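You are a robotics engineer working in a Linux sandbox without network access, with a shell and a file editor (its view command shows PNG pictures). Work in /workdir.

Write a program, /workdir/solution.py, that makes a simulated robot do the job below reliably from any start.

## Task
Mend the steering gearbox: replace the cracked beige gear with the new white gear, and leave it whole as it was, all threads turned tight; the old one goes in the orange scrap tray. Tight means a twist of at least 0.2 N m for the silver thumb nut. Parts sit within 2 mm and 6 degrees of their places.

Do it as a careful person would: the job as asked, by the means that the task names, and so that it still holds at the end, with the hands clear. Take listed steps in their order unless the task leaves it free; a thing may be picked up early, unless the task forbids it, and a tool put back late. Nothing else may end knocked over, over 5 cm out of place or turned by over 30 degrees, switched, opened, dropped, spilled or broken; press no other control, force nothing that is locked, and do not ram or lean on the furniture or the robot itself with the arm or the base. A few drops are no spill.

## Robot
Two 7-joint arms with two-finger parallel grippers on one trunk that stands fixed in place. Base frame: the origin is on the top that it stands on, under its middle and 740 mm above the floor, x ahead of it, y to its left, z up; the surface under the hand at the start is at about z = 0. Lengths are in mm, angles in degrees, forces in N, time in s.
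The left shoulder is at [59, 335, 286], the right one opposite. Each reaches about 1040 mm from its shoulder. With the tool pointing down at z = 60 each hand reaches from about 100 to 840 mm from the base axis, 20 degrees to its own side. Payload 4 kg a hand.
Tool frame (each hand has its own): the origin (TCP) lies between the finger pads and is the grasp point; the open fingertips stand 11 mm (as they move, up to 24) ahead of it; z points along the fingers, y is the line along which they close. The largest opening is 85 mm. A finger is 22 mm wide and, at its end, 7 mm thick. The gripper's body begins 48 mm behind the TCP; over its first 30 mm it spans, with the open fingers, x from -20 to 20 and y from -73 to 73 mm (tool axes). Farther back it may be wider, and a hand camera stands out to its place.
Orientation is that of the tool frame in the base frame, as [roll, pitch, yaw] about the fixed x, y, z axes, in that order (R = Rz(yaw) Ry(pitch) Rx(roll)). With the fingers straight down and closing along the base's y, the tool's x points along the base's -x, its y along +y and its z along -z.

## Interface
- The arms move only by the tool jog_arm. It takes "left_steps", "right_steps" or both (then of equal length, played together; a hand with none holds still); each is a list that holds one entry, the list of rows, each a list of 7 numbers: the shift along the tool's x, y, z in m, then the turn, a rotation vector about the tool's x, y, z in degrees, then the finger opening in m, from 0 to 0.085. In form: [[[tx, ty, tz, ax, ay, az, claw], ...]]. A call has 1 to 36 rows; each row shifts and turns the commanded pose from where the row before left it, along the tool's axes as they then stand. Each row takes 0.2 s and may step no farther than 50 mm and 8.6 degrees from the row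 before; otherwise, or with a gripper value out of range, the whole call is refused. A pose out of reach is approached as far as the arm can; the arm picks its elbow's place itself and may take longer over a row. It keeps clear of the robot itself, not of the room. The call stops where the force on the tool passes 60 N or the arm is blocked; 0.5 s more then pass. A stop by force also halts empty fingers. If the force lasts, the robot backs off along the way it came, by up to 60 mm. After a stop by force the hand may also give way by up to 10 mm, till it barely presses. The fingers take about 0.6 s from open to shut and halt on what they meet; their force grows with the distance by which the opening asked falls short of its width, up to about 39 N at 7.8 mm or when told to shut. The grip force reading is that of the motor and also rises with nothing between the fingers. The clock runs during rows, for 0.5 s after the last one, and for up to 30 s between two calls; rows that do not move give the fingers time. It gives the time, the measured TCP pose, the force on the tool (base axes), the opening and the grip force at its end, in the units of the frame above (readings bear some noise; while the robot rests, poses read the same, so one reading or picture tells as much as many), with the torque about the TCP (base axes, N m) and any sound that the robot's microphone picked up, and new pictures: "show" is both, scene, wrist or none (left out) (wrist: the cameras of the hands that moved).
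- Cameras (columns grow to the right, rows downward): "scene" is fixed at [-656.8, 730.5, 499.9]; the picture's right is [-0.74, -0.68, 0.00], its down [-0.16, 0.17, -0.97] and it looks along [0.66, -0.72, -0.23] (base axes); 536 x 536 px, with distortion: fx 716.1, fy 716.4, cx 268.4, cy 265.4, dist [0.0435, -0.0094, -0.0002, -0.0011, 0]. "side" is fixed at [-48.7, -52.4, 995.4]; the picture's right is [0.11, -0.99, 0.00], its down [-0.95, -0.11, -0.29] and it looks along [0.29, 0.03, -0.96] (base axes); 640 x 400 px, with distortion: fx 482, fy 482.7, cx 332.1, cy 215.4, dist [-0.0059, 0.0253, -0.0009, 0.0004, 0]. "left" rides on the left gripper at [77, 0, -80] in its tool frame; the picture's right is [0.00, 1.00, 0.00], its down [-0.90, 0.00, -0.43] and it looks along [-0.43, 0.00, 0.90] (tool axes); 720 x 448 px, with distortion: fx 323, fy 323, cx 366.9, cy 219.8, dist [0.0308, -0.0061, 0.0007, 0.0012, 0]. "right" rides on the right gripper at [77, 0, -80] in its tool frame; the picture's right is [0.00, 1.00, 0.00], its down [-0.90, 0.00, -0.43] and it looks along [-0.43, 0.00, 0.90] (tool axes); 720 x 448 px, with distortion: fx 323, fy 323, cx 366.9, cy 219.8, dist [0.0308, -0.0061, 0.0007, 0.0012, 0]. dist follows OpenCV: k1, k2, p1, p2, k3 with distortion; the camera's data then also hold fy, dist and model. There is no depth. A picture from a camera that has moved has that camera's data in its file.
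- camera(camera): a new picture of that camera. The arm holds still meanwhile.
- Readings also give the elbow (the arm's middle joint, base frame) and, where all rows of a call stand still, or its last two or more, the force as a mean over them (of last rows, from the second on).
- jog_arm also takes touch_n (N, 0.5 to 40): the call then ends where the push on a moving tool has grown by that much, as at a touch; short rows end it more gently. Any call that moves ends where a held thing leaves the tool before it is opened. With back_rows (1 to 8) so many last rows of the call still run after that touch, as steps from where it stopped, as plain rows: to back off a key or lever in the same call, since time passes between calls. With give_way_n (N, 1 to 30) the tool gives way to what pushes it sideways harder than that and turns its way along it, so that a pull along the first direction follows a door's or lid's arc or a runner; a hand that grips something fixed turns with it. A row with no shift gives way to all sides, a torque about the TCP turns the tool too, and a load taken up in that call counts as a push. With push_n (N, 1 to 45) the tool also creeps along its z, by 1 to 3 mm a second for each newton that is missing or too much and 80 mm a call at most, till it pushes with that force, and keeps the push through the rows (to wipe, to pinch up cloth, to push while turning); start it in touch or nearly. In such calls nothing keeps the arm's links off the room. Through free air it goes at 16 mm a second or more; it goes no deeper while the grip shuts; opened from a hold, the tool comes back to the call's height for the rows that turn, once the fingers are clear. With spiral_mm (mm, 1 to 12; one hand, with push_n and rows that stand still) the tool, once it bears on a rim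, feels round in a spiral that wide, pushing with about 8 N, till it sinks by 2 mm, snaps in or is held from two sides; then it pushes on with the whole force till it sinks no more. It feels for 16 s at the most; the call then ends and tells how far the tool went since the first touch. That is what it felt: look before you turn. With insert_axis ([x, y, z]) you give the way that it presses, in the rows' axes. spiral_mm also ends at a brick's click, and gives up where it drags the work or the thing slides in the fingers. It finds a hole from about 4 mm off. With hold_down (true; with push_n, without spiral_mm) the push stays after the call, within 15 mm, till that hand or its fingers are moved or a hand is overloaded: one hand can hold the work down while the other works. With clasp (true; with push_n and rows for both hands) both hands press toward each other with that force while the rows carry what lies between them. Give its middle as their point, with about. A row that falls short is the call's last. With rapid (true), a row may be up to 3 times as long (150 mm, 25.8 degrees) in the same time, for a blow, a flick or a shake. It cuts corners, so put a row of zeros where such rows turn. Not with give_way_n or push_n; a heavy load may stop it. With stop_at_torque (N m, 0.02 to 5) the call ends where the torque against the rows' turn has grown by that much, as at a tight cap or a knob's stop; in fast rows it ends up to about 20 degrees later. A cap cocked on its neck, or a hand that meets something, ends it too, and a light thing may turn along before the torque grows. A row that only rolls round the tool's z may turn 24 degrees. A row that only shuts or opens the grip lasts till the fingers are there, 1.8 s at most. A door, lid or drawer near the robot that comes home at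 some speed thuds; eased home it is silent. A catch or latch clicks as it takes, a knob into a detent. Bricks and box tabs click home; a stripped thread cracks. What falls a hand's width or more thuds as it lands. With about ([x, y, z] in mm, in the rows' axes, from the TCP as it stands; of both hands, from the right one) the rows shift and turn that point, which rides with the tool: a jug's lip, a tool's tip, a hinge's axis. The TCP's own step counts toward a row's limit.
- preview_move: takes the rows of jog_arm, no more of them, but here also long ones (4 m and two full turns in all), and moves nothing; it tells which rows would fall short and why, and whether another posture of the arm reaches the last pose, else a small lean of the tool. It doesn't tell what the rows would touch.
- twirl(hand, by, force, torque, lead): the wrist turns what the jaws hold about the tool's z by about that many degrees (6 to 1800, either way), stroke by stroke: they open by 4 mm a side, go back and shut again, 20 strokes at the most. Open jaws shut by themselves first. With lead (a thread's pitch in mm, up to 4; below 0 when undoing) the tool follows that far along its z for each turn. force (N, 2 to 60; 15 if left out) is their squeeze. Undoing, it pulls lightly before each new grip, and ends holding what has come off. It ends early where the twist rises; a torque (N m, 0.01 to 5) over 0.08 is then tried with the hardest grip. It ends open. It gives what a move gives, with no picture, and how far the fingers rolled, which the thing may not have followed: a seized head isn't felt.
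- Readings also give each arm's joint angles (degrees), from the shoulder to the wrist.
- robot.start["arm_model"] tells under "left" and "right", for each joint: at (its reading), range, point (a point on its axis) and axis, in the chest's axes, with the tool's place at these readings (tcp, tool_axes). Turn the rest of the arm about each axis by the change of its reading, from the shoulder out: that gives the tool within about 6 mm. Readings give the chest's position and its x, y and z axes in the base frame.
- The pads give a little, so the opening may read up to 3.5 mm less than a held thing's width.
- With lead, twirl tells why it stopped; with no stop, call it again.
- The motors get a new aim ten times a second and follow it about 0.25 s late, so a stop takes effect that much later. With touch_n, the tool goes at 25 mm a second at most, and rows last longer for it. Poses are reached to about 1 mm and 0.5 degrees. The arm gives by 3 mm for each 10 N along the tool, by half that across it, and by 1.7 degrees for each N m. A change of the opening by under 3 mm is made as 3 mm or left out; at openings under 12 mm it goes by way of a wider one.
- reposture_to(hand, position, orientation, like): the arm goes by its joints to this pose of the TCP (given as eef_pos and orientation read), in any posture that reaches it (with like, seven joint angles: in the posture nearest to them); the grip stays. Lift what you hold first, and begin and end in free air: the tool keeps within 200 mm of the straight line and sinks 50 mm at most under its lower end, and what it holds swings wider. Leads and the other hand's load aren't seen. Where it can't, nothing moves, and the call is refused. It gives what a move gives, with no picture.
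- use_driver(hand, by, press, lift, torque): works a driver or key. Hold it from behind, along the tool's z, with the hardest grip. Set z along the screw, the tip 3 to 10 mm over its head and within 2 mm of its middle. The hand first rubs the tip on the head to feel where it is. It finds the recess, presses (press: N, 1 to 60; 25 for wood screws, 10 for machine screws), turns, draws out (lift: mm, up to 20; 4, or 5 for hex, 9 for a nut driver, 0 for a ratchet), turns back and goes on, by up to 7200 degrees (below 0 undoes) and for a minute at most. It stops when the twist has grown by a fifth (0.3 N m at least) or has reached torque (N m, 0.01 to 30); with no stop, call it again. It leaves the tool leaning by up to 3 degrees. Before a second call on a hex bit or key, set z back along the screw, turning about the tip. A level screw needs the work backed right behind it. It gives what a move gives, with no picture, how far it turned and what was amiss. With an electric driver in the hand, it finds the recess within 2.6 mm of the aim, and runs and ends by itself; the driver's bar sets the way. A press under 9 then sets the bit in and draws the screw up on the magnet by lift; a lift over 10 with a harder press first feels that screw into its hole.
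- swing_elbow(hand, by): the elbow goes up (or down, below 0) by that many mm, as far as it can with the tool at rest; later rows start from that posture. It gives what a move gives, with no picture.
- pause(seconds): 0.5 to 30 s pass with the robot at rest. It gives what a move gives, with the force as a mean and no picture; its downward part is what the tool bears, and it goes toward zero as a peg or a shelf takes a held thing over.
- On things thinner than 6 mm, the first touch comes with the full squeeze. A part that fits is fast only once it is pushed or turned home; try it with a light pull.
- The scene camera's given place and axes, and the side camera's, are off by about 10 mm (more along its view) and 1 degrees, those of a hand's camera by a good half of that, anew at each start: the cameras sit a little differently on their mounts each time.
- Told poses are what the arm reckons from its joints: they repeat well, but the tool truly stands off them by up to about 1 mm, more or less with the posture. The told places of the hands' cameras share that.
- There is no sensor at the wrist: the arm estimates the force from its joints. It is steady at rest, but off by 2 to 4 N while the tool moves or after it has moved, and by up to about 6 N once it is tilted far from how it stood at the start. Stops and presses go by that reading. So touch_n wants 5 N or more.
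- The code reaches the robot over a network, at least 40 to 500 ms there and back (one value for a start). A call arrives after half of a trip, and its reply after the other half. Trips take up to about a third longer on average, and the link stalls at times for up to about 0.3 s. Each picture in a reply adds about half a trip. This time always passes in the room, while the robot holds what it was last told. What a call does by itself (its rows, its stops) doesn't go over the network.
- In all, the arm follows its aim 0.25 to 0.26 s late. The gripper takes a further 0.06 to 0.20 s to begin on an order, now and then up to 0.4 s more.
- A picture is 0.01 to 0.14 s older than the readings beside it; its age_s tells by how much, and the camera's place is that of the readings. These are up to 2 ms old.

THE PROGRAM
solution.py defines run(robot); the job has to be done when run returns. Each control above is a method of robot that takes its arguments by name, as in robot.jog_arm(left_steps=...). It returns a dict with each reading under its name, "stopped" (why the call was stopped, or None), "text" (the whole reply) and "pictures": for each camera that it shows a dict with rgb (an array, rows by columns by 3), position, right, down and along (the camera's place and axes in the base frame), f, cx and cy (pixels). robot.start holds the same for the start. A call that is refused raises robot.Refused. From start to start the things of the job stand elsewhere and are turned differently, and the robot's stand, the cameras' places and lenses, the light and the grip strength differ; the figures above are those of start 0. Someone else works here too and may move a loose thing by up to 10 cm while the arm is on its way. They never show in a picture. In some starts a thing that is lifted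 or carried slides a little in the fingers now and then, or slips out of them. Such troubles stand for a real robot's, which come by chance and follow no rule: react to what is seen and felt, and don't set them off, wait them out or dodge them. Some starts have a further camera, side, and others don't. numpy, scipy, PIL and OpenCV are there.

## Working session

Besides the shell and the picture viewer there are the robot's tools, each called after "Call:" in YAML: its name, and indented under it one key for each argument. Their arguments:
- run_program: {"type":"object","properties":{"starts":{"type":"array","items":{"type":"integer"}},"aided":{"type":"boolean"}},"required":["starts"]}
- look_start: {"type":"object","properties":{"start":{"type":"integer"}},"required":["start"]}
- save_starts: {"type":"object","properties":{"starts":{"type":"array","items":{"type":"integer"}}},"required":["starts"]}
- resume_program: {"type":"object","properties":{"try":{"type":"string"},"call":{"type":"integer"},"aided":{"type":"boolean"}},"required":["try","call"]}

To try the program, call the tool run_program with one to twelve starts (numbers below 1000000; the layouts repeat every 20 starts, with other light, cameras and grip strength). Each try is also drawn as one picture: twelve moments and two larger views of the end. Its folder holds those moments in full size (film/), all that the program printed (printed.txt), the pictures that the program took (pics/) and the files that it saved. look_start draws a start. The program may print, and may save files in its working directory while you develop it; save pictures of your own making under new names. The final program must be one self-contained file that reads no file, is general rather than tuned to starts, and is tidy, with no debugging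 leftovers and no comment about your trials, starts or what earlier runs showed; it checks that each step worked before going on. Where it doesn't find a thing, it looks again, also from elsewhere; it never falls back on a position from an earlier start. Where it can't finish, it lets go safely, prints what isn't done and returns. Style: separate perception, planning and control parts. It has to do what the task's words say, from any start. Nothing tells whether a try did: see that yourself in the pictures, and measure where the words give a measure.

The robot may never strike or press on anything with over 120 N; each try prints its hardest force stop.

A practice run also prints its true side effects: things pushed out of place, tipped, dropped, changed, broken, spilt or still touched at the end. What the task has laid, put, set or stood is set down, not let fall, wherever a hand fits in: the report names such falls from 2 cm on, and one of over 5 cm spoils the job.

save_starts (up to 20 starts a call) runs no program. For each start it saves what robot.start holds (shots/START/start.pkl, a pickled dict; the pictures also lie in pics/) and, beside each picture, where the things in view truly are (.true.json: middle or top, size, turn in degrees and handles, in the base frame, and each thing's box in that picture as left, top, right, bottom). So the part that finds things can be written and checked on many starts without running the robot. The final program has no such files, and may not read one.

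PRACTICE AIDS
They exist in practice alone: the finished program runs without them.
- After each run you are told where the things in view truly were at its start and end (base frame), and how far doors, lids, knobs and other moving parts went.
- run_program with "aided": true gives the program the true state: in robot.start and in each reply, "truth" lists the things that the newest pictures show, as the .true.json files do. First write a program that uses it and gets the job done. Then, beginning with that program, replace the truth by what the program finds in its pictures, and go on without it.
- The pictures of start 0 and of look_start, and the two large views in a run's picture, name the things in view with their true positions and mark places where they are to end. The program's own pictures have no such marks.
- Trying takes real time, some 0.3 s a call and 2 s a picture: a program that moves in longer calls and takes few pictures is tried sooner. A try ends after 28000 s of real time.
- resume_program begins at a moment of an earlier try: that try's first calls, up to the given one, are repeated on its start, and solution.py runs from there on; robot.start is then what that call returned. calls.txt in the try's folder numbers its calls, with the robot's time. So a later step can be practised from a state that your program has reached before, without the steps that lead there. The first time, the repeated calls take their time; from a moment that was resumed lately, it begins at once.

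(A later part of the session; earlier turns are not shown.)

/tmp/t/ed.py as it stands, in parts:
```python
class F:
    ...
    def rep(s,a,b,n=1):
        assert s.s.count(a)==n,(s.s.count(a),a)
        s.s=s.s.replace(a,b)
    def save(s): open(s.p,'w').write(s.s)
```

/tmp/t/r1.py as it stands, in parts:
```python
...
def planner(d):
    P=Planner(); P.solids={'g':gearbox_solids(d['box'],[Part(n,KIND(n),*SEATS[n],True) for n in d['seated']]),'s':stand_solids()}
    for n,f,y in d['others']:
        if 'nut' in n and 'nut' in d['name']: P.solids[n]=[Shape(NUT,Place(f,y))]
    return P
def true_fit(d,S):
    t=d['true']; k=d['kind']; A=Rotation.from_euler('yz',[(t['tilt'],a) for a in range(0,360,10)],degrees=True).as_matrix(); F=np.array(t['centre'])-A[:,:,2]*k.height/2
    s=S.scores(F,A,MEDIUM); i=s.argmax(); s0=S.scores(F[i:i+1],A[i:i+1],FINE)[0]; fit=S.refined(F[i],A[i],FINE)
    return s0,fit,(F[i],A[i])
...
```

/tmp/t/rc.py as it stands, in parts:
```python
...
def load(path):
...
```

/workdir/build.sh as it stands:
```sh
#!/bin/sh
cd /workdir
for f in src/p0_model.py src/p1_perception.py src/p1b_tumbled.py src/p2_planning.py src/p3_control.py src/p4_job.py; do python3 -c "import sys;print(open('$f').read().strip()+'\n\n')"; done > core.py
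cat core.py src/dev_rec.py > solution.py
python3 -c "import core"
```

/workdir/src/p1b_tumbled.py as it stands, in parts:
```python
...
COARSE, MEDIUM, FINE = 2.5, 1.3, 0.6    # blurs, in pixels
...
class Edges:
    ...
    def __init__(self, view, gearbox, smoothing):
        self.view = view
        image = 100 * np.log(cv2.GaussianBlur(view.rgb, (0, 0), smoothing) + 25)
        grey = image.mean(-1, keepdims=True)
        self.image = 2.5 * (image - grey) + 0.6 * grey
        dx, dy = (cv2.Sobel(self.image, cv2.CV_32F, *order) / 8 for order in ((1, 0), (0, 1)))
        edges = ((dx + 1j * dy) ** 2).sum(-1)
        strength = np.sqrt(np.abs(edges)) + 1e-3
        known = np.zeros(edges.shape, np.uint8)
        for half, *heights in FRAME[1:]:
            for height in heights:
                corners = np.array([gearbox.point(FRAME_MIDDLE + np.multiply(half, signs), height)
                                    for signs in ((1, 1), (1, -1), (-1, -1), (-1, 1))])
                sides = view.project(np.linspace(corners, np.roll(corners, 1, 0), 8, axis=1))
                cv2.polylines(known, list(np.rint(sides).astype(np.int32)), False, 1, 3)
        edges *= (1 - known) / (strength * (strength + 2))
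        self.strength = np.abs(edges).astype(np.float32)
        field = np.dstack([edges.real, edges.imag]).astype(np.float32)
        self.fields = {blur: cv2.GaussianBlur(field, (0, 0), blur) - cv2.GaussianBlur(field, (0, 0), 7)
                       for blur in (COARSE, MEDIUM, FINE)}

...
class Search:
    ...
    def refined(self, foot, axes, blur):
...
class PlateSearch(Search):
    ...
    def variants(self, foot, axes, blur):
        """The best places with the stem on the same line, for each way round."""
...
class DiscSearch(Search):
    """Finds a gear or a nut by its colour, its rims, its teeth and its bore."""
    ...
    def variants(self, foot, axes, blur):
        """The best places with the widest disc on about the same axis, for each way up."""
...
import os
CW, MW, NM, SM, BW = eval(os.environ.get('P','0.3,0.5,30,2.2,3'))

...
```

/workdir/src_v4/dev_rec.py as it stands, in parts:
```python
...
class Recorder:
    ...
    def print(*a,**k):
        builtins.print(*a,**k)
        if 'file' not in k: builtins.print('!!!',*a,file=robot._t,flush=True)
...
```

```bash
cd /workdir; sed -n 331,660p src/p4_job.py
```

```text
            if np.abs(grasp.pose - planned.pose).max() < 4:
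                self.take_hold(grasp, part.kind)
                return self.lift(part, part.place, grasp)
        raise Trouble(f"the {part.name} does not stay where it is seen")

    def salvage(self, part):
        """Pinches a plate that no ordinary grasp gets at, and lifts it straight up."""
        part.lost, takers = True, () if part.kind.is_round else self.gearbox
        grasps = self.within_reach(self.planner.pinch(hand, part) for hand in takers)
        if not grasps:
            raise Trouble(f"no hand can get at the {part.name}")
        grasp = min(grasps, key=lambda grasp: grasp.cost)
        self.link.robot.note('pinch', grasp.hand, grasp.pose.round(1), grasp.width, round(grasp.cost))
        with self.planner.attempt(grasp.pose):
            self.travel(grasp.hand, grasp.before(HOVER), grasp.opening)
            self.descend(grasp, 40, 4)
            self.close_on(grasp.width, 3)
            pose = self.arm.pose
            if self.arm.move(pose + (STUD_TOP + 20) * UP, 5, touch_n=18):
                self.arm.lower(pose)
                raise Trouble(f"the {part.name} is caught on something")
        hold = Hold.of(part.kind, part.place, pose, grasp.opening)
        self.held, self.hold = part, replace(hold, sure=False).laid_flat()
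        self.put(part, None)

    def fetch(self, part, hands):
        """Gets a part upright into one of the hands, by way of free mat if need be."""
        if not hands:
            raise Trouble(f"no hand reaches where the {part.name} is to go")
        for _ in range(TRIES):
            if not self.held:
                self.pick_up(part, hands)
            if self.hand in hands and self.hold.is_plain:
                return
            self.park(hands)
        raise Trouble(f"the {part.name} cannot be gripped upright")

    def lay_ready(self, part):
        """Moves a part to free mat, unless a hand that can fit it gets an upright grip on it."""
        hands = self.seat_hands(part)
        grasp = self.choose_grasp(part, hands)
        if not grasp or grasp.hand not in hands or grasp.pose[4]:
            self.pick_up(part, hands)
            self.park(hands)

    def let_go(self):
        """Opens the fingers; gives the place where the part is left."""
        place = self.hold.place_at(self.arm.pose)
        self.arm.grip(self.hold.opening)
        self.held = None
        return place

    def set_down(self, pose, floor):
        """Lowers the held part until it stands."""
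        part, slack = self.held, 9 if self.hold.sure else 60
        self.travel(self.hand, backed_off(pose, HOVER))
        self.arm.move(backed_off(pose, slack + 3), 20)
        if not self.arm.lower(backed_off(pose, -slack)):
            raise Trouble(f"nothing bears the {part.name}")
        if self.arm.position[2] > pose[2] + slack:
            raise Trouble(f"something is in the way of the {part.name}")
        place = self.let_go()
        self.put(part, Place(np.append(place.foot[:2], floor), place.yaw))
        part.lost = True
        self.arm.draw_back(HOVER)

    def park(self, takers=()):
        """Stands the held part on free mat, where one of the takers can pick it up."""
        part = self.held
        taker = self.hand if self.hand in takers else next(iter(takers), None)
        pose = self.planner.parking(self.hand, self.hold, self.arm.pose, taker)
        if pose is None:
            raise Trouble(f"there is no room for the {part.name}")
        with self.planner.attempt(pose):
            self.set_down(pose, 0)
        if not self.sight(self.look(), part, part.place.foot):
            self.find(part)

    # ---- taking the gearbox apart ----

    def remove(self, part):
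        if part.seated:
            self.unscrew(part) if part.kind is NUT else self.lift_off(part)
        if part.lost:
            self.find(part)
        if not self.held and part.place.tumbled is not None:
            self.salvage(part)
        if self.held:
            self.park()

    def seat_grasps(self, part):
        """Grasps of a part on its seat, by the hands that are at ease there."""
        grasps = [self.planner.grasp(hand, part, part.seat(gearbox), [0], self.arms[hand].pose[3],
                                     ["gearbox"], gearbox.yaw) for hand, gearbox in self.gearbox.items()]
        grasps = sorted(filter(None, grasps), key=lambda grasp: grasp.cost)
        if not grasps:
            raise Trouble(f"no hand can get at the seat of the {part.name}")
        return [grasp for grasp in grasps if grasp.cost < max(18, grasps[0].cost + 5)]

    def seat_hands(self, part):
        return [grasp.hand for grasp in self.seat_grasps(part)]

    def lift_off(self, part, preferred=HANDS):
        """Lifts a gear or the bridge off its seat. The bridge is gripped the same way round
        from then on, so that the hand can put it back."""
        grasp = min(self.seat_grasps(part),
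                    key=lambda g: g.cost + self.switch_cost(g.hand) + 60 * (g.hand not in preferred))
        gearbox = self.gearbox[grasp.hand]
        self.travel(grasp.hand, grasp.before(LOW_HOVER), part.kind.opening)
        if part.kind.teeth:
            self.confirm_seated(part)
            if part.first_yaw is None:
                part.first_yaw = part.seat_yaw
            grasp = grasp.refitted(part.kind, part.seat(gearbox))
            self.travel(grasp.hand, grasp.before(LOW_HOVER), part.kind.opening)
        else:
            part.kind = replace(part.kind, grip_turns=(grasp.pose[3] - gearbox.yaw,))
        self.take_hold(grasp, part.kind)
        self.planner.solids["gearbox"] = gearbox_solids(gearbox, closed=False)
        place, part.rise = part.seat(gearbox), 0.0
        self.lift(part, place, grasp)

    def scrap(self):
        """Takes the cracked gear out and stands it in the tray."""
        old, tray = self.old, self.tray
        anywhere = Place(np.zeros(3))
        hold = Hold.of(old.kind, anywhere, grip_poses(old.kind, anywhere, [0], 0)[0], old.kind.opening)
        hands = [hand for hand in self.gearbox if self.planner.into_tray(hand, hold, tray.place, 0) is not None]
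        if old.seated:
            self.lift_off(old, hands)
        if self.held or not self.is_scrapped():
            self.fetch(old, hands)
            self.find(tray)
            pose = self.planner.into_tray(self.hand, self.hold, tray.place, self.arm.pose[3])
            if pose is None:
                raise Trouble("the tray is out of reach")
            self.set_down(pose, TRAY_FLOOR)
            if not self.is_scrapped():
                raise Trouble("the cracked gear is not in the tray")
        self.new.first_yaw = old.first_yaw

    def is_scrapped(self):
        view = self.find(self.old)
        return lies_in_tray(view, self.old.kind, self.old.place)

    # ---- nuts ----

    def over_nut(self, nut, heading):
        seat = nut.seat(self.gearbox[nut.hand])
        return upright(seat.point(MIDDLE, NUT.grip_height - min(nut.rise, 0)), heading)

    def sweep(self, nut, hand):
        return self.planner.sweep(hand, nut.seat(self.gearbox[hand]).point(MIDDLE, NUT.grip_height))

    def regrip(self, nut, heading):
        """Lets go of the nut, turns back to the heading and grips it again."""
        arm = self.arm
        arm.play([arm.grip_row(NUT.opening), *arm.roll_rows(arm.pose[3] - heading)])
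        arm.settle(self.over_nut(nut, heading), 1.0)
        self.close_on(NUT.width)

    def grip_nut(self, nut, heading):
        grasp = Grasp(nut.hand, self.over_nut(nut, heading), NUT.opening, NUT.width)
        self.travel(nut.hand, grasp.before(LOW_HOVER), NUT.opening)
        self.take_hold(grasp, NUT)

    def turn_nut(self, nut, heading, step=24.0, **options):
        """Turns the gripped nut along its thread to the heading; tells why it stopped early."""
        start = self.arm.pose[3]
        stopped = self.arm.play(self.arm.roll_rows(start - heading, step, THREAD_PITCH), **options)
        nut.rise += (self.arm.pose[3] - start) / 360 * THREAD_PITCH
        return stopped

    def thread_holds(self):
        """Pulls lightly on the gripped nut, and tells whether it stays."""
        pose = self.arm.pose
        self.arm.move(backed_off(pose, 3.5), 1.2)
        self.link.robot.note('pull', round(self.arm.position[2] - pose[2], 1))
        return self.arm.position[2] - pose[2] < 1.6

    def unscrew(self, nut):
        """Turns a nut off its stud and lifts it."""
        sweeps = {hand: sweep for hand in self.gearbox if (sweep := self.sweep(nut, hand))}
        if not sweeps:
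            raise Trouble(f"no hand can turn {nut.name}")
        nut.hand = max(sweeps, key=lambda hand: np.ptp(sweeps[hand]) - 4 * self.switch_cost(hand))
        first, last = sweeps[nut.hand]
        self.grip_nut(nut, first)
        goal = (THREAD_TURNS + 0.15) * THREAD_PITCH
        while goal < (THREAD_TURNS + 4) * THREAD_PITCH:
            self.turn_nut(nut, min(last, first + 5 + max(0, goal - nut.rise) * 360 / THREAD_PITCH))
            if nut.rise >= goal:
                grasp = Grasp(nut.hand, upright(self.arm.position, self.arm.pose[3]), NUT.opening, NUT.width)
                if not self.thread_holds():
                    nut.rise = THREAD_TURNS * THREAD_PITCH
                    return self.lift(nut, Place(self.arm.position - (0, 0, NUT.grip_height)), grasp)
                goal += THREAD_PITCH / 2
            self.regrip(nut, first)
        raise Trouble(f"{nut.name} does not come off")

    def start_nut(self, nut):
        """Sets a nut on the tip of its stud."""
        nut.rise = THREAD_TURNS * THREAD_PITCH
        self.fetch(nut, [nut.hand])
        pose = self.over_nut(nut, self.sweep(nut, nut.hand)[1])
        pose = self.hold.poses_for(pose[:3] - (0, 0, NUT.grip_height), pose[3])[0]
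        self.slide_on(nut, pose, STUD_TOP, 2.5, (0, 0, 0))
        nut.seated, self.held = True, None

    def fit_nut(self, nut):
        """Screws a nut down until it is tight."""
        if not nut.seated:
            self.start_nut(nut)
        first, last = self.sweep(nut, nut.hand)
        if self.arm.opening:
            self.grip_nut(nut, last)
        for _ in range(4):
            nut.rise = min(nut.rise, THREAD_TURNS * THREAD_PITCH)
            self.turn_nut(nut, first, push_n=5)
            caught = self.thread_holds()
            self.regrip(nut, last)
            if caught:
                break
            nut.rise = THREAD_TURNS * THREAD_PITCH
        else:
            raise Trouble(f"{nut.name} does not catch the thread")
        while nut.rise > -2 * THREAD_PITCH:
            stopped = self.turn_nut(nut, first, stop_at_torque=0.3)
            self.regrip(nut, last)
            if nut.rise < (THREAD_PITCH if stopped else 0):
                self.turn_nut(nut, last - 35, 3)
                self.arm.grip(NUT.opening)
                tight = self.arm.withstands(TIGHT)
                self.link.robot.note('tight', nut.rise, tight)
                if tight:
                    nut.rise = 0.0
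                    self.arm.grip(NUT.opening)
                    self.arm.draw_back(LOW_HOVER)
                    self.confirm_seated(nut)
                    return
                self.regrip(nut, last)
        raise Trouble(f"{nut.name} does not get tight")

    # ---- building the gearbox up ----

    def slide_on(self, part, pose, pin_top, tolerance, twists):
        """Lowers the held part over its pins to the pose. Where it stops short, it feels
        for the hole, or tries the next twist."""
        arm = self.arm
        foot = self.hold.place_at(pose).foot
        self.travel(self.hand, backed_off(pose, hover_over(foot)))
        if self.slide_in_grip() > 2.5:
            raise Trouble(f"the {part.name} has slid in the fingers")
        clear = pin_top - foot[2]
        arm.settle(backed_off(pose, clear + 5), 0.3)
        for twist, next_twist in zip(twists, (*twists[1:], 0)):
            arm.lower(backed_off(pose + twist * TWIST, -4))
            high = arm.position[2] - pose[2]
            self.link.robot.note('slide', part.name, twist, round(high, 1))
            if high > max(clear - 8, tolerance):
                arm.feel_for_hole(3)
                if arm.position[2] - pose[2] < high - 1.5:
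                    pose[:2] = arm.position[:2]
                high = arm.position[2] - pose[2]
                self.link.robot.note('spiral', round(high, 1))
            if high < tolerance:
                return
            arm.move(backed_off(pose + twist * TWIST, high + 3), 3)
            arm.settle(backed_off(pose + next_twist * TWIST, high + 3), 0.3)
        raise Trouble(f"the {part.name} stops {high:.0f} mm short of its seat")

    def seat_pose(self, part):
        self.fetch(part, self.seat_hands(part))
        pose = self.planner.onto_seat(self.hand, part, self.hold, self.gearbox[self.hand], self.arm.pose[3])
        if pose is None:
            raise Trouble(f"the {part.name} is gripped the wrong way round")
        return pose

    def fit_gear(self, gear, driver):
        """Slides a gear on its shaft, turned so that it meshes with the one that drives it."""
        if gear.seated and gear.rise:
            self.lift_off(gear)
        if not gear.seated:
            drive = wrap(driver.seat_yaw - driver.first_yaw, 360 / PINION_TEETH) if driver else 0.0
            gear.seat_yaw = gear.first_yaw - drive * PINION_TEETH / WHEEL_TEETH
            third = 120 / WHEEL_TEETH
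            self.slide_on(gear, self.seat_pose(gear), SHAFT_TOP, 2.0, (0, third, -third, 0, third, -third))
            gear.seated, gear.seat_yaw = True, self.let_go().yaw - self.gearbox[self.hand].yaw
            self.arm.draw_back(LOW_HOVER)
        self.confirm_seated(gear)

    def fit_bridge(self):
        bridge = self.bridge
        if not bridge.seated:
            self.slide_on(bridge, self.seat_pose(bridge), STUD_TOP, 1.5, (0, 0.6, -0.6, 1.2, -1.2))
            self.let_go()
            bridge.seated = True
            self.arm.draw_back(LOW_HOVER)
        self.confirm_seated(bridge)
        self.planner.solids["gearbox"] = gearbox_solids(self.gearbox[self.hand])

    def confirm_seated(self, part):
        """Looks at a part's seat, also from elsewhere, and notes how a gear is turned there.
        A part that is not seen there counts as lost."""
        top = part.seat(self.gearbox[self.hand]).point(MIDDLE, part.kind.height)
        for turn in (0, 90, 180):
            if self.sight_seated(self.look_at(top, 200, turn) if turn else self.look(), part, part.rise):
                return
        self.lose(part, top)
        raise Trouble(f"the {part.name} is not to be seen on its seat")


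def run(robot):
    mechanic = Mechanic(robot)
    steps = list(mechanic.steps())
    for number, (words, step, arguments) in enumerate(steps):
        if not mechanic.persist(words, step, arguments):
            mechanic.persist(*steps[-1])
            print("Not done: " + "; ".join(words for words, _, _ in steps[number:-1]))
            return
    print("The gearbox is mended.")
```

```bash
cd /tmp/t; cat rc.py; echo ------; cat r1.py; echo ------; cat r2.py; echo -----; cat /workdir/src/dev_drop2.py; echo ----; cat /workdir/src/dev_rec.py; echo ---; cat ed.py; ls /workdir/runs
```

```text
import sys,time,pickle,glob; sys.path.insert(0,'/workdir')
from core import *
from mont import mont
KIND=lambda n: NUT if 'nut' in n else OUTPUT_GEAR if 'red' in n else BRIDGE if 'bridge' in n else TRAY if 'tray' in n else double_gear('blue' if 'blue' in n else 'beige' if 'cracked' in n else 'white')
def load(path):
    d=pickle.load(open(path,'rb')); V=[]
    for p,e,g in d['views']:
        m=Mount(); m.error=e; p=dict(p,rgb=cv2.imdecode(p['rgb'],1)); V.append(View(p,m,np.array(p['position'])-g))
    d['V']=V; d['box']=Place(*d['gearbox']); d['kind']=KIND(d['name'])
    word={'nut':'thumb nut','red':'red','blue':'blue middle','cracked':'cracked','new':'new white'}[d['name'].split()[0]]
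    tr=[t for t in d['last'] if word in t['name']]
    if 'nut' in word:
        known=[f for n,f,y in d['others'] if 'nut' in n]+[d['box'].point(STUDS[int(n[-1])-1]) for n in d['seated'] if 'nut' in n]
        tr.sort(key=lambda t:-min([np.hypot(*(np.array(t['centre'])-k)[:2]) for k in known]+[999]))
    d['true']=tr[0] if tr else None
    return d
def crop(v,c,size=70,scale=3):
    im=np.pad(v.rgb[...,::-1].astype(np.uint8),((size,size),(size,size),(0,0))); x,y=np.clip(v.project(np.array(c,float)).round().astype(int),0,(719,447))
    return cv2.resize(im[y:y+2*size,x:x+2*size],None,fx=scale,fy=scale,interpolation=cv2.INTER_CUBIC),(x-size,y-size)
if __name__=='__main__':
    ims=[];lab=[]
    for p in sorted(glob.glob('/workdir/runs/018*/round*.pkl')):
        d=load(p); t=d['true']
        if t and (t['tilt']>3 or t['centre'][2]>20) and sys.argv[1] in d['name']:
            for v in d['V'][1:4:2]: ims.append(crop(v,t['centre'],int(sys.argv[2]),3)[0]); lab.append(f"{p[23:-4].replace('round','')} t{t['tilt']}")
    mont(ims,8,'/workdir/v/a.png',220,lab)
------
from rc import *
import os,core
from multiprocessing import Pool
SEATS={'bridge':(MIDDLE,92),'red gear':(OUTPUT_SHAFT,76),'blue gear':(MIDDLE_SHAFT,66),'cracked gear':(INPUT_SHAFT,56),'new gear':(INPUT_SHAFT,56),**{f'nut {i+1}':(s,100) for i,s in enumerate(STUDS)}}
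def planner(d):
    P=Planner(); P.solids={'g':gearbox_solids(d['box'],[Part(n,KIND(n),*SEATS[n],True) for n in d['seated']]),'s':stand_solids()}
    for n,f,y in d['others']:
        if 'nut' in n and 'nut' in d['name']: P.solids[n]=[Shape(NUT,Place(f,y))]
    return P
def true_fit(d,S):
    t=d['true']; k=d['kind']; A=Rotation.from_euler('yz',[(t['tilt'],a) for a in range(0,360,10)],degrees=True).as_matrix(); F=np.array(t['centre'])-A[:,:,2]*k.height/2
    s=S.scores(F,A,MEDIUM); i=s.argmax(); s0=S.scores(F[i:i+1],A[i:i+1],FINE)[0]; fit=S.refined(F[i],A[i],FINE)
    return s0,fit,(F[i],A[i])
def show(d,places):
    ims=[]; k=d['kind']
    for v in d['V']:
        im,o=crop(v,d['true']['centre'],int(k.radius*2.2),int(110/k.radius/1.1)); sc=int(110/k.radius/1.1)
        for (f,A),col in zip(places,((255,0,255),(0,255,255))):
            for r,b,t in (*k.discs,(BORE,0,k.height)):
                for h in (b,t):
                    for p in v.project(f+np.insert(turned((r,0),np.arange(0,360,10)),2,h,axis=1)@A.T): cv2.circle(im,tuple(((p-o+.5)*sc).astype(int).tolist()),1,col,-1)
        ims.append(im)
    return ims
def one(path):
    cv2.setNumThreads(1); d=load(path); t=d['true']; k=d['kind']; tag=path.split('start')[1].replace('round','')[:-4]
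    if len(d['V'])<3 or not t: return f'{tag} {d["name"]} views {len(d["V"])} truth {t}'
    t0=time.time(); S=DiscSearch(d['V'],k,d['near'],d['box'],planner(d).distance); M=S.middles(); S.middles=lambda:M
    s,f,A=S.best_fit(); dt=time.time()-t0
    s0,(s1,f1,A1),(ft,At)=true_fit(d,S); dm=np.linalg.norm(M-(ft+At[:,2]*np.mean(k.discs[0][1:])),axis=1); close=np.flatnonzero(dm<0.6*k.radius)
    sf=max(S.refined(*S.refined(*list(S.variants(f1,A1,MEDIUM))[1][1:],MEDIUM)[1:],FINE)[0],0)
    mid=lambda f,A:f+A[:,2]*k.height/2; tilt=lambda A:np.degrees(np.arccos(np.clip(A[2,2],-1,1)))
    e=np.linalg.norm(mid(f,A)-t['centre']); ea=np.degrees(np.arccos(np.clip(A[:,2]@A1[:,2],-1,1)))
    return f"{tag:7} {d['name'][:7]:7} n{len(d['V'])} z{t['centre'][2]:3.0f} t{t['tilt']:3} off{np.hypot(*(t['centre']-d['near'])[:2]):4.0f} rank {close[0] if len(close) else -1:2} d{dm[close[0]] if len(close) else 0:4.1f} true {s0:.2f}>{s1:.2f} e{np.linalg.norm(mid(f1,A1)-t['centre']):.1f} flip {sf:.2f} found {s:.2f} e{e:5.1f} dz{mid(f,A)[2]-t['centre'][2]:5.1f} t{tilt(A):4.0f} {dt:.0f}s {'BAD' if e>3 or ea>15 else ''}"
if __name__=='__main__':
    paths=sorted(p for p in glob.glob('/workdir/runs/0*/round*.pkl') if len(sys.argv)<2 or any(a in p.replace('round','') for a in sys.argv[1:]))
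    W=os.environ.get('W','')
    paths=[p for p in paths if W in pickle.load(open(p,'rb'))['name']]
    with Pool(2) as P:
        for r in P.imap(one,paths): print(r,flush=True)
------
from r1 import *
ims=[]
for a in sys.argv[1:]:
    path=[p for p in glob.glob('/workdir/runs/0*/round*.pkl') if a in p.replace('round','')][0]
    d=load(path); S=DiscSearch(d['V'],d['kind'],d['near'],d['box'],planner(d).distance)
    s0,(s1,f1,A1),_=true_fit(d,S); sf=S.refined(*S.refined(*list(S.variants(f1,A1,MEDIUM))[1][1:],MEDIUM)[1:],FINE)
    print(a,s1,f1.round(1),A1[:,2].round(2),sf[0],sf[1].round(1),sf[2][:,2].round(2))
    ims+=show(d,[(f1,A1),sf[1:]])
mont(ims,5,'/workdir/v/a.png',360)
-----


# ---- development only: lets gears and nuts go on purpose, to see how they land ----
CHANCE=0.6
_S=dict(rows=None,m=None,rng=None,n={})
_lift=Mechanic.lift
def lift(self,part,place,grasp):
    if _S['rng'] is None: _S['rng']=np.random.default_rng(int(abs(np.sum(self.link.robot.start['left_eef_pos']))*10+SEED))
    r=_S['rng']; _S['m']=self; key=(part.name,part.seated)
    _S['rows']=None
    if part.kind.is_round and _S['n'].get(key,0)<1 and r.random()<CHANCE and (WHO is None or any(w in part.name for w in WHO)):
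        _S['rows']=int(r.integers(3,8) if r.random()<0.4 else r.integers(8,32)); _S['key']=key
    return _lift(self,part,place,grasp)
Mechanic.lift=lift
_play=Arm.play
def play(self,rows,**o):
    m=_S['m']
    if _S['rows'] is None or not m.held or self.opening or 'push_n' in o: return _play(self,rows,**o)
    if _S['rows']>=len(rows): _S['rows']-=len(rows); return _play(self,rows,**o)
    k=_S['rows']; _S['rows']=None; _S['n'][_S['key']]=1; part=m.held
    rows=[list(r) for r in rows[:k+3]]
    for r in rows[k:]: r[6]=(self.width+8)/1000
    self.call('jog_arm',**{f'{self.hand}_steps':[rows[-36:]]},**o)
    m.link.robot.note('DROP',part.name,_S['key'],k,self.position); _S['last']=part
    self.opening=self.width+1; self.width_hack=True
    m.lose(part,m.hold.place_at(self.pose).foot)
    raise Trouble('dropped on purpose')
Arm.play=play
_find=Mechanic.find
def find(self,thing):
    if _S.get('last') is thing and thing.lost:
        _S['last']=None; near=thing.place.foot
        hand=min(self.gearbox,key=lambda h:np.linalg.norm(near-SHOULDER[h])+25*self.switch_cost(h))
        got=self.views_round(hand,near+(0,0,40),220,-14)
        word={'nut':'thumb nut','red':'red','blue':'blue','cracked':'cracked','new':'new white'}[thing.name.split()[0]]
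        tr=[t for t in self.link.robot._last if word in t['name']]
        self.link.robot.note('LANDED',thing.name,'near',near.round(),'box',self.gearbox[hand].foot.round(),round(self.gearbox[hand].yaw),[(t.get('centre'),t.get('tilt')) for t in tr])
        _pickle.dump(dict(name=thing.name,views=[(dict(v.picture,rgb=cv2.imencode('.png',v.picture['rgb'])[1]),v.mount.error,v.given_place) for v in got],near=near,gearbox=(self.gearbox[hand].foot,self.gearbox[hand].yaw),
            truth=self.link.robot._truth,last=self.link.robot._last,seated=[t.name for t in self.things if t.seated],others=[(t.name,t.place.foot,t.place.yaw) for t in self.things if t.place and t is not thing]),open(f'round{self.link.robot._n}.pkl','wb'))
    return _find(self,thing)
Mechanic.find=find
_persist=Mechanic.persist
def persist(self,words,step,arguments):
    unseen=0
    for _ in range(TRIES):
        try: step(*arguments); return True
        except Trouble as t:
            print(f"Trying to {words}: {t}"); self.recover(); unseen+='not to be seen' in str(t) and 'seat' not in str(t)
            if unseen>=UNSEEN: break
    return False
Mechanic.persist=persist
SEED,WHO,UNSEEN=0,None,1
----


# ---- development only: records every call -------------------------------------------
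import pickle as _pickle, time as _time, traceback as _traceback
class Recorder:
    def __init__(s, robot):
        s._r=robot; s.Refused=robot.Refused; s.start=robot.start; s._f=open('log.pkl','wb'); s._n=0; s._truth=[]; s._t=open('trace.txt','w')
        s._save('start',{},robot.start)
    def _save(s,name,kw,rep):
        rep=dict(rep)
        if rep.get('truth'): s._last=rep['truth']; s._truth=list({t['name']:t for t in s._truth+rep['truth']}.values())
        if rep.get('pictures'):
            rep['pictures']={c:{**p,'rgb':cv2.imencode('.png',p['rgb'])[1]} for c,p in rep['pictures'].items()}
        _pickle.dump((name,kw,rep),s._f); s._f.flush()
        if name=='jog_arm':
            h='left' if 'left_steps' in kw else 'right'; l=rep; o=l[h+'_orientation']
            opt={k:v for k,v in kw.items() if not k.endswith('steps')}
            print(f"#{s._n} {l['t']:.0f} {h[0]} n{len(kw[h+'_steps'][0])} {opt or ''} p{l[h+'_eef_pos']} o{[round(o[0]%360-180,1),o[1],o[2]]} F{l[h+'_ft_force']} Tz{l[h+'_wrist_torque'][2]} w{l[h+'_gripper_width']} q{np.round(l[h+'_joint angles']).astype(int).tolist()} {(l['stopped'] or '')[:110]} {l.get('sound') or ''}".replace(', ',','),file=s._t,flush=True)
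        elif name!='pause': print(f"#{s._n} {name} {kw} {rep.get('stopped') or ''}",file=s._t,flush=True)
    def note(s,*a): print('   ',*a,file=s._t,flush=True)
    def __getattr__(s,name):
        def f(**kw):
            rep=getattr(s._r,name)(**kw); s._n+=1; s._save(name,kw,rep); return rep
        return f
_run=run
def run(robot):
    robot=Recorder(robot)
    global print
    import builtins
    def print(*a,**k):
        builtins.print(*a,**k)
        if 'file' not in k: builtins.print('!!!',*a,file=robot._t,flush=True)
    try: _run(robot)
    except Exception: print(_traceback.format_exc()[-900:])
---
class F:
    def __init__(s,p): s.p='/workdir/src/'+p; s.s=open(s.p).read()
    def sub(s,a,b,new):
        assert s.s.count(a)==1,(s.s.count(a),a)
        i=s.s.index(a); j=s.s.index(b,i); s.s=s.s[:i]+new+s.s[j:]
    def rep(s,a,b,n=1):
        assert s.s.count(a)==n,(s.s.count(a),a)
        s.s=s.s.replace(a,b)
    def save(s): open(s.p,'w').write(s.s)
002_start0
003_start0
004_start0
005_start0
006_start0
007_start11
007_start18
007_start3
007_start9
008_start0
008_start1
008_start18
008_start3
009_start0
010_start10
010_start11
010_start13
010_start2
010_start21
010_start3
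010_start4
010_start5
010_start6
010_start7
010_start8
010_start9
011_start4
012_start4
013_start4
014_start4
015_start4
016_start4
017_start22
017_start23
017_start28
017_start29
017_start32
017_start34
017_start35
017_start36
017_start37
017_start38
017_start39
017_start41
018_start40
018_start42
018_start43
018_start44
018_start45
018_start46
018_start47
018_start48
018_start49
018_start50
018_start51
018_start53
```

```bash
cd /workdir && ./build.sh; cd /tmp/t; time OMP_NUM_THREADS=1 python3 r1.py
```

```text
40/109  nut 1   n5 z  8 t  0 off  28 rank  0 d 1.4 true 0.89>0.94 e1.4 flip 0.73 found 0.94 e  1.4 dz  0.8 t   5 6s 
40/276  blue ge n5 z 10 t  0 off  29 rank  0 d 4.9 true 0.67>0.73 e1.5 flip 0.66 found 0.73 e  1.6 dz  0.4 t   1 8s 
40/359  blue ge n5 z 81 t146 off  79 rank  0 d14.9 true 0.53>0.54 e0.6 flip 0.44 found 0.46 e  7.5 dz  7.1 t 130 8s BAD
42/134  nut 1   n5 z114 t  0 off   1 rank  0 d 2.6 true 0.89>0.91 e0.4 flip 0.63 found 0.90 e  0.5 dz  0.4 t   2 7s 
42/207  nut 2   n5 z108 t180 off  30 rank  1 d 6.0 true 0.62>0.64 e0.3 flip 0.57 found 0.65 e  1.4 dz  0.6 t 174 6s 
42/268  nut 3   n5 z  8 t  0 off  61 rank  0 d 4.9 true 0.87>0.89 e0.9 flip 0.67 found 0.89 e  1.1 dz  0.8 t   3 7s 
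42/351  cracked n5 z107 t  0 off  58 rank  0 d 4.8 true 0.52>0.53 e0.4 flip 0.49 found 0.52 e  0.9 dz  0.9 t   1 8s 
43/181  nut 1   n5 z  8 t180 off  60 rank  0 d 4.4 true 0.89>0.89 e0.2 flip 0.89 found 0.89 e  0.3 dz  0.3 t 177 6s 
43/267  nut 2   n5 z 10 t 50 off  32 rank -1 d 0.0 true 0.47>0.59 e1.7 flip 0.55 found 0.75 e 90.2 dz  1.1 t   7 7s BAD
43/327  nut 3   n5 z  8 t180 off  27 rank  0 d 4.0 true 0.85>0.89 e1.1 flip 0.89 found 0.89 e  1.2 dz -0.0 t 178 7s 
43/374  red gea n5 z 17 t  0 off   2 rank  0 d 4.6 true 0.72>0.74 e0.9 flip 0.44 found 0.73 e  1.0 dz -0.0 t   1 9s 
43/425  cracked n5 z 10 t180 off 256 rank -1 d 0.0 true 0.26>0.28 e1.3 flip 0.23 found 0.19 e337.6 dz 10.5 t 122 9s BAD
44/159  nut 2   n5 z 13 t 90 off  80 rank  0 d 4.7 true 0.58>0.61 e1.1 flip 0.60 found 0.73 e  5.9 dz  5.8 t  69 6s BAD
44/392  blue ge n5 z 10 t  0 off   1 rank  0 d 4.2 true 0.71>0.71 e0.3 flip 0.66 found 0.71 e  0.3 dz -0.2 t   0 9s 
44/466  red gea n5 z 17 t  0 off 187 rank 20 d 5.5 true 0.27>0.27 e0.4 flip 0.12 found 0.27 e  1.7 dz  1.1 t   4 8s 
44/559  nut 3   n5 z 13 t 90 off 260 rank -1 d 0.0 true 0.31>0.34 e0.8 flip 0.30 found 0.94 e224.4 dz -4.7 t   9 7s BAD
46/145  nut 1   n5 z 10 t 50 off  44 rank  1 d 4.2 true 0.65>0.74 e1.5 flip 0.58 found 0.75 e  1.1 dz  0.7 t  47 7s 
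46/203  nut 2   n5 z 10 t 50 off   9 rank  0 d 4.4 true 0.69>0.79 e1.7 flip 0.58 found 0.79 e  1.7 dz  0.8 t  54 7s 
46/270  nut 3   n5 z  8 t  0 off   1 rank  0 d 1.5 true 0.95>0.96 e0.5 flip 0.69 found 0.96 e  0.7 dz  0.3 t   6 8s 
46/309  red gea n5 z 17 t  0 off  89 rank  0 d 8.2 true 0.57>0.59 e0.5 flip 0.42 found 0.58 e  0.6 dz  0.4 t   2 8s 
46/343  blue ge n5 z 10 t  0 off   3 rank  0 d 4.3 true 0.69>0.71 e0.8 flip 0.68 found 0.69 e  0.9 dz  0.4 t   2 9s 
46/367  cracked n5 z 66 t  0 off   1 rank  1 d 6.5 true 0.39>0.46 e2.5 flip 0.36 found 0.47 e  2.5 dz  2.3 t   2 9s 
47/116  nut 1   n5 z  8 t  0 off  36 rank  1 d 1.5 true 0.93>0.95 e0.5 flip 0.72 found 0.95 e  0.5 dz -0.4 t   2 8s 
47/182  nut 2   n5 z  8 t  0 off   0 rank  1 d 0.7 true 0.88>0.95 e1.3 flip 0.71 found 0.95 e  1.6 dz  0.6 t   5 8s 
47/248  nut 3   n5 z 13 t 90 off 195 rank 17 d 3.1 true 0.39>0.43 e0.7 flip 0.41 found 0.49 e265.3 dz -1.1 t  91 8s BAD
47/318  red gea n5 z 16 t128 off  45 rank  0 d12.9 true 0.46>0.52 e0.9 flip 0.33 found 0.36 e 14.1 dz 13.1 t  40 9s BAD
48/176  nut 1   n5 z114 t  0 off   0 rank -1 d 0.0 true 0.80>0.85 e0.7 flip 0.66 found 0.85 e  0.7 dz  0.1 t   3 7s 
48/287  nut 2   n5 z  8 t  0 off 143 rank -1 d 0.0 true 0.60>0.68 e0.5 flip 0.53 found 0.76 e128.5 dz  3.7 t   2 8s BAD
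48/364  nut 3   n5 z114 t  0 off   1 rank  3 d 6.7 true 0.85>0.88 e0.6 flip 0.65 found 0.88 e  0.9 dz  0.1 t   2 7s 
48/446  blue ge n5 z 67 t164 off  51 rank  0 d 3.4 true 0.62>0.65 e1.5 flip 0.53 found 0.66 e  2.2 dz -0.5 t 173 9s 
49/262  red gea n5 z 17 t  0 off  74 rank  0 d 4.1 true 0.63>0.68 e1.5 flip 0.40 found 0.68 e  1.1 dz  0.2 t   2 9s 
49/290  blue ge n5 z 10 t  0 off   3 rank  0 d 5.1 true 0.67>0.70 e1.0 flip 0.67 found 0.69 e  1.1 dz  0.1 t   1 9s 
49/385  red gea n5 z 17 t  0 off 123 rank  0 d 5.5 true 0.54>0.63 e2.3 flip 0.38 found 0.63 e  2.1 dz  0.0 t   1 9s 
49/602  nut 1   n5 z 13 t 77 off  58 rank  0 d 4.8 true 0.43>0.65 e1.4 flip 0.57 found 0.62 e  4.8 dz  4.6 t 168 8s BAD
50/110  nut 1   n5 z 10 t 50 off   2 rank  0 d 6.4 true 0.66>0.80 e2.1 flip 0.61 found 0.80 e  2.2 dz  1.4 t  53 7s 
50/174  nut 2   n5 z  8 t  0 off   1 rank  0 d 0.7 true 0.93>0.95 e0.7 flip 0.75 found 0.95 e  1.1 dz  0.9 t   4 6s 
50/273  red gea n5 z 17 t  0 off  82 rank  0 d 4.9 true 0.66>0.67 e0.4 flip 0.38 found 0.66 e  0.7 dz  0.7 t   3 8s 
50/295  blue ge n5 z 76 t  0 off   0 rank  0 d 6.5 true 0.46>0.47 e1.2 flip 0.38 found 0.47 e  1.8 dz  1.4 t   3 9s 
50/364  new gea n5 z 28 t 56 off 115 rank  0 d 9.9 true 0.51>0.59 e1.2 flip 0.47 found 0.60 e  0.8 dz  0.4 t  51 8s 
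51/111  nut 1   n5 z  8 t180 off  94 rank  0 d 4.1 true 0.83>0.85 e1.2 flip 0.82 found 0.85 e  1.3 dz  0.7 t 174 7s 
51/172  nut 2   n5 z  8 t  0 off   4 rank  0 d 0.8 true 0.88>0.93 e1.6 flip 0.71 found 0.93 e  2.0 dz  1.1 t  10 6s 
51/234  nut 3   n5 z  8 t  0 off  69 rank  1 d 1.3 true 0.90>0.91 e0.7 flip 0.71 found 0.91 e  1.3 dz  0.8 t   9 7s 
51/282  red gea n5 z 22 t 11 off 103 rank  0 d16.4 true 0.48>0.53 e0.9 flip 0.20 found 0.53 e  1.1 dz -0.2 t   5 8s 
51/310  blue ge n5 z 27 t 50 off 111 rank  0 d 2.6 true 0.49>0.52 e1.8 flip 0.41 found 0.52 e  2.0 dz  1.7 t  50 8s 
51/364  new gea n5 z 11 t177 off  75 rank -1 d 0.0 true 0.63>0.64 e0.7 flip 0.52 found 0.60 e  2.5 dz  1.0 t 165 8s 
53/180  nut 1   n5 z114 t  0 off   0 rank -1 d 0.0 true 0.81>0.84 e0.6 flip 0.66 found 0.84 e  0.7 dz  0.5 t   1 7s 
53/337  nut 3   n5 z114 t  0 off   1 rank  0 d 6.5 true 0.87>0.89 e0.4 flip 0.64 found 0.88 e  0.8 dz -0.2 t   2 8s 
53/449  cracked n5 z 14 t  0 off   5 rank  0 d 2.5 true 0.65>0.68 e1.1 flip 0.63 found 0.68 e  1.0 dz -0.9 t   1 8s 
53/475  new gea n5 z 10 t  0 off  54 rank  0 d 5.5 true 0.58>0.61 e0.9 flip 0.62 found 0.62 e  1.2 dz -0.6 t 180 8s BAD
53/655  nut 2   n5 z 10 t 50 off   6 rank  0 d 6.6 true 0.51>0.75 e2.8 flip 0.59 found 0.76 e  2.9 dz  0.8 t  62 6s 
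real	3m25.035s
user	6m37.839s
sys	0m5.208s
```

```bash
cd /tmp/t; cat > e.py <<'E'
from ed import F
f=F('p1b_tumbled.py')
f.rep("""        edges *= (1 - known) / (strength * (strength + 2))
""","""        edges *= (1 - known) / (strength * (strength + 2))
        edges *= (strength / cv2.dilate(strength, np.ones((NK, NK)))) ** NP
""")
f.rep("CW, MW, NM, SM, BW = eval(os.environ.get('P','0.3,0.5,30,2.2,3'))","CW, MW, NM, SM, BW, NK, NP = eval(os.environ.get('P','0.3,0.5,30,2.2,3,3,0'))")
f.save()
E
python3 e.py; cd /workdir; ./build.sh; cd /tmp/t
cat > r3.py <<'E'
# only true fit against its flip (fast)
from r1 import *
def one(path):
    cv2.setNumThreads(1); d=load(path); t=d['true']; k=d['kind']; tag=path.split('start')[1].replace('round','')[:-4]
    if len(d['V'])<3 or not t or np.hypot(*(t['centre']-d['near'])[:2])>150: return None
    S=DiscSearch(d['V'],k,d['near'],d['box'],planner(d).distance)
    s0,(s1,f1,A1),(ft,At)=true_fit(d,S)
    sf=max(S.refined(*S.refined(*list(S.variants(f1,A1,MEDIUM))[1][1:],MEDIUM)[1:],FINE)[0],0)
    return tag,d['name'][:3],t['tilt'],s1,sf,np.linalg.norm(f1+A1[:,2]*k.height/2-t['centre'])
if __name__=='__main__':
    W=os.environ.get('W','')
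    paths=[p for p in sorted(glob.glob('/workdir/runs/0*/round*.pkl')) if W in pickle.load(open(p,'rb'))['name']]
    with Pool(2) as P: R=[r for r in P.map(one,paths) if r]
    R.sort(key=lambda r:(r[3]-r[4])/r[3])
    print(os.environ.get('P'),'mean true %.2f err %.2f rel margin %.2f |'%(np.mean([r[3] for r in R]),np.mean([r[5] for r in R]),np.median([(r[3]-r[4])/r[3] for r in R])),' '.join(f'{r[0]}:{r[1]}t{r[2]}:{(r[3]-r[4])/r[3]:.2f}' for r in R[:6]))
E
export OMP_NUM_THREADS=1
for P in 0.3,0.5,30,2.2,3,3,0 0.1,0.5,30,2.2,1,3,0 0.1,0.5,30,2.2,1,3,8 0.1,0.5,30,2.2,1,5,4 0.1,0.5,30,1.5,1,3,4 0.1,0.5,30,1.5,1,3,10; do W=gear P=$P python3 r3.py; done
for P in 0.1,0.5,30,2.2,1,3,0 0.1,0.5,30,2.2,1,3,2 0.1,0.5,30,2.2,1,3,5; do W=nut P=$P python3 r3.py; done
```

```text
0.3,0.5,30,2.2,3,3,0 mean true 0.61 err 1.19 rel margin 0.20 | 53/475:newt0:-0.01 46/343:blut0:0.03 49/290:blut0:0.04 53/449:crat0:0.07 44/392:blut0:0.08 40/276:blut0:0.09
0.1,0.5,30,2.2,1,3,0 mean true 0.40 err 1.21 rel margin 0.25 | 42/351:crat0:0.03 53/475:newt0:0.08 46/343:blut0:0.12 51/310:blut50:0.12 49/290:blut0:0.13 53/449:crat0:0.17
0.1,0.5,30,2.2,1,3,8 mean true 0.32 err 1.26 rel margin 0.30 | 42/351:crat0:0.00 51/310:blut50:0.03 47/318:redt128:0.16 50/364:newt56:0.19 40/359:blut146:0.21 50/295:blut0:0.24
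0.1,0.5,30,2.2,1,5,4 mean true 0.35 err 1.20 rel margin 0.30 | 42/351:crat0:0.02 51/310:blut50:0.06 47/318:redt128:0.19 50/364:newt56:0.21 50/295:blut0:0.23 40/359:blut146:0.23
0.1,0.5,30,1.5,1,3,4 mean true 0.31 err 1.21 rel margin 0.29 | 42/351:crat0:0.03 51/310:blut50:0.09 53/475:newt0:0.19 47/318:redt128:0.19 53/449:crat0:0.20 40/359:blut146:0.21
0.1,0.5,30,1.5,1,3,10 mean true 0.24 err 1.34 rel margin 0.35 | 42/351:crat0:-0.02 51/310:blut50:0.04 53/449:crat0:0.14 40/359:blut146:0.15 47/318:redt128:0.15 50/364:newt56:0.15
0.1,0.5,30,2.2,1,3,0 mean true 0.60 err 1.08 rel margin 0.31 | 43/181:nutt180:0.05 44/159:nutt90:0.05 43/327:nutt180:0.05 43/267:nutt50:0.08 51/111:nutt180:0.11 49/602:nutt77:0.11
0.1,0.5,30,2.2,1,3,2 mean true 0.44 err 0.78 rel margin 0.34 | 49/602:nutt77:0.05 44/159:nutt90:0.10 43/267:nutt50:0.12 43/327:nutt180:0.16 51/111:nutt180:0.17 43/181:nutt180:0.19
0.1,0.5,30,2.2,1,3,5 mean true 0.34 err 0.80 rel margin 0.31 | 49/602:nutt77:-0.02 44/159:nutt90:0.09 43/267:nutt50:0.11 51/111:nutt180:0.17 43/327:nutt180:0.19 43/181:nutt180:0.20
```

```bash
cd /tmp/t; export OMP_NUM_THREADS=1; P=0.1,0.5,30,2.2,1,5,3 python3 r2.py 42/351 51/310 49/602 44/159
```

```text
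42/351 0.2872739119969676 [299.6 203.5  97.8] [-0.02  0.01  1.  ] 0.28523900569655136 [298.  202.8 104.8] [ 0.06  0.06 -1.  ]
51/310 0.3019242197718784 [320.7  29.9  22.4] [-0.79  0.07  0.61] 0.28064848309115553 [314.1  30.1  26.8] [ 0.8  -0.06 -0.6 ]
49/602 0.22854364683614597 [222.9 151.3  12.4] [-0.83  0.37  0.4 ] 0.20598719033776708 [203.6 160.3  23.1] [ 0.8  -0.38 -0.46]
44/159 0.2257585220864171 [ 448.1 -445.7   12.5] [-0.75  0.64  0.14] 0.22052165637489168 [ 432.6 -439.2   18.2] [ 0.79 -0.44 -0.42]
```

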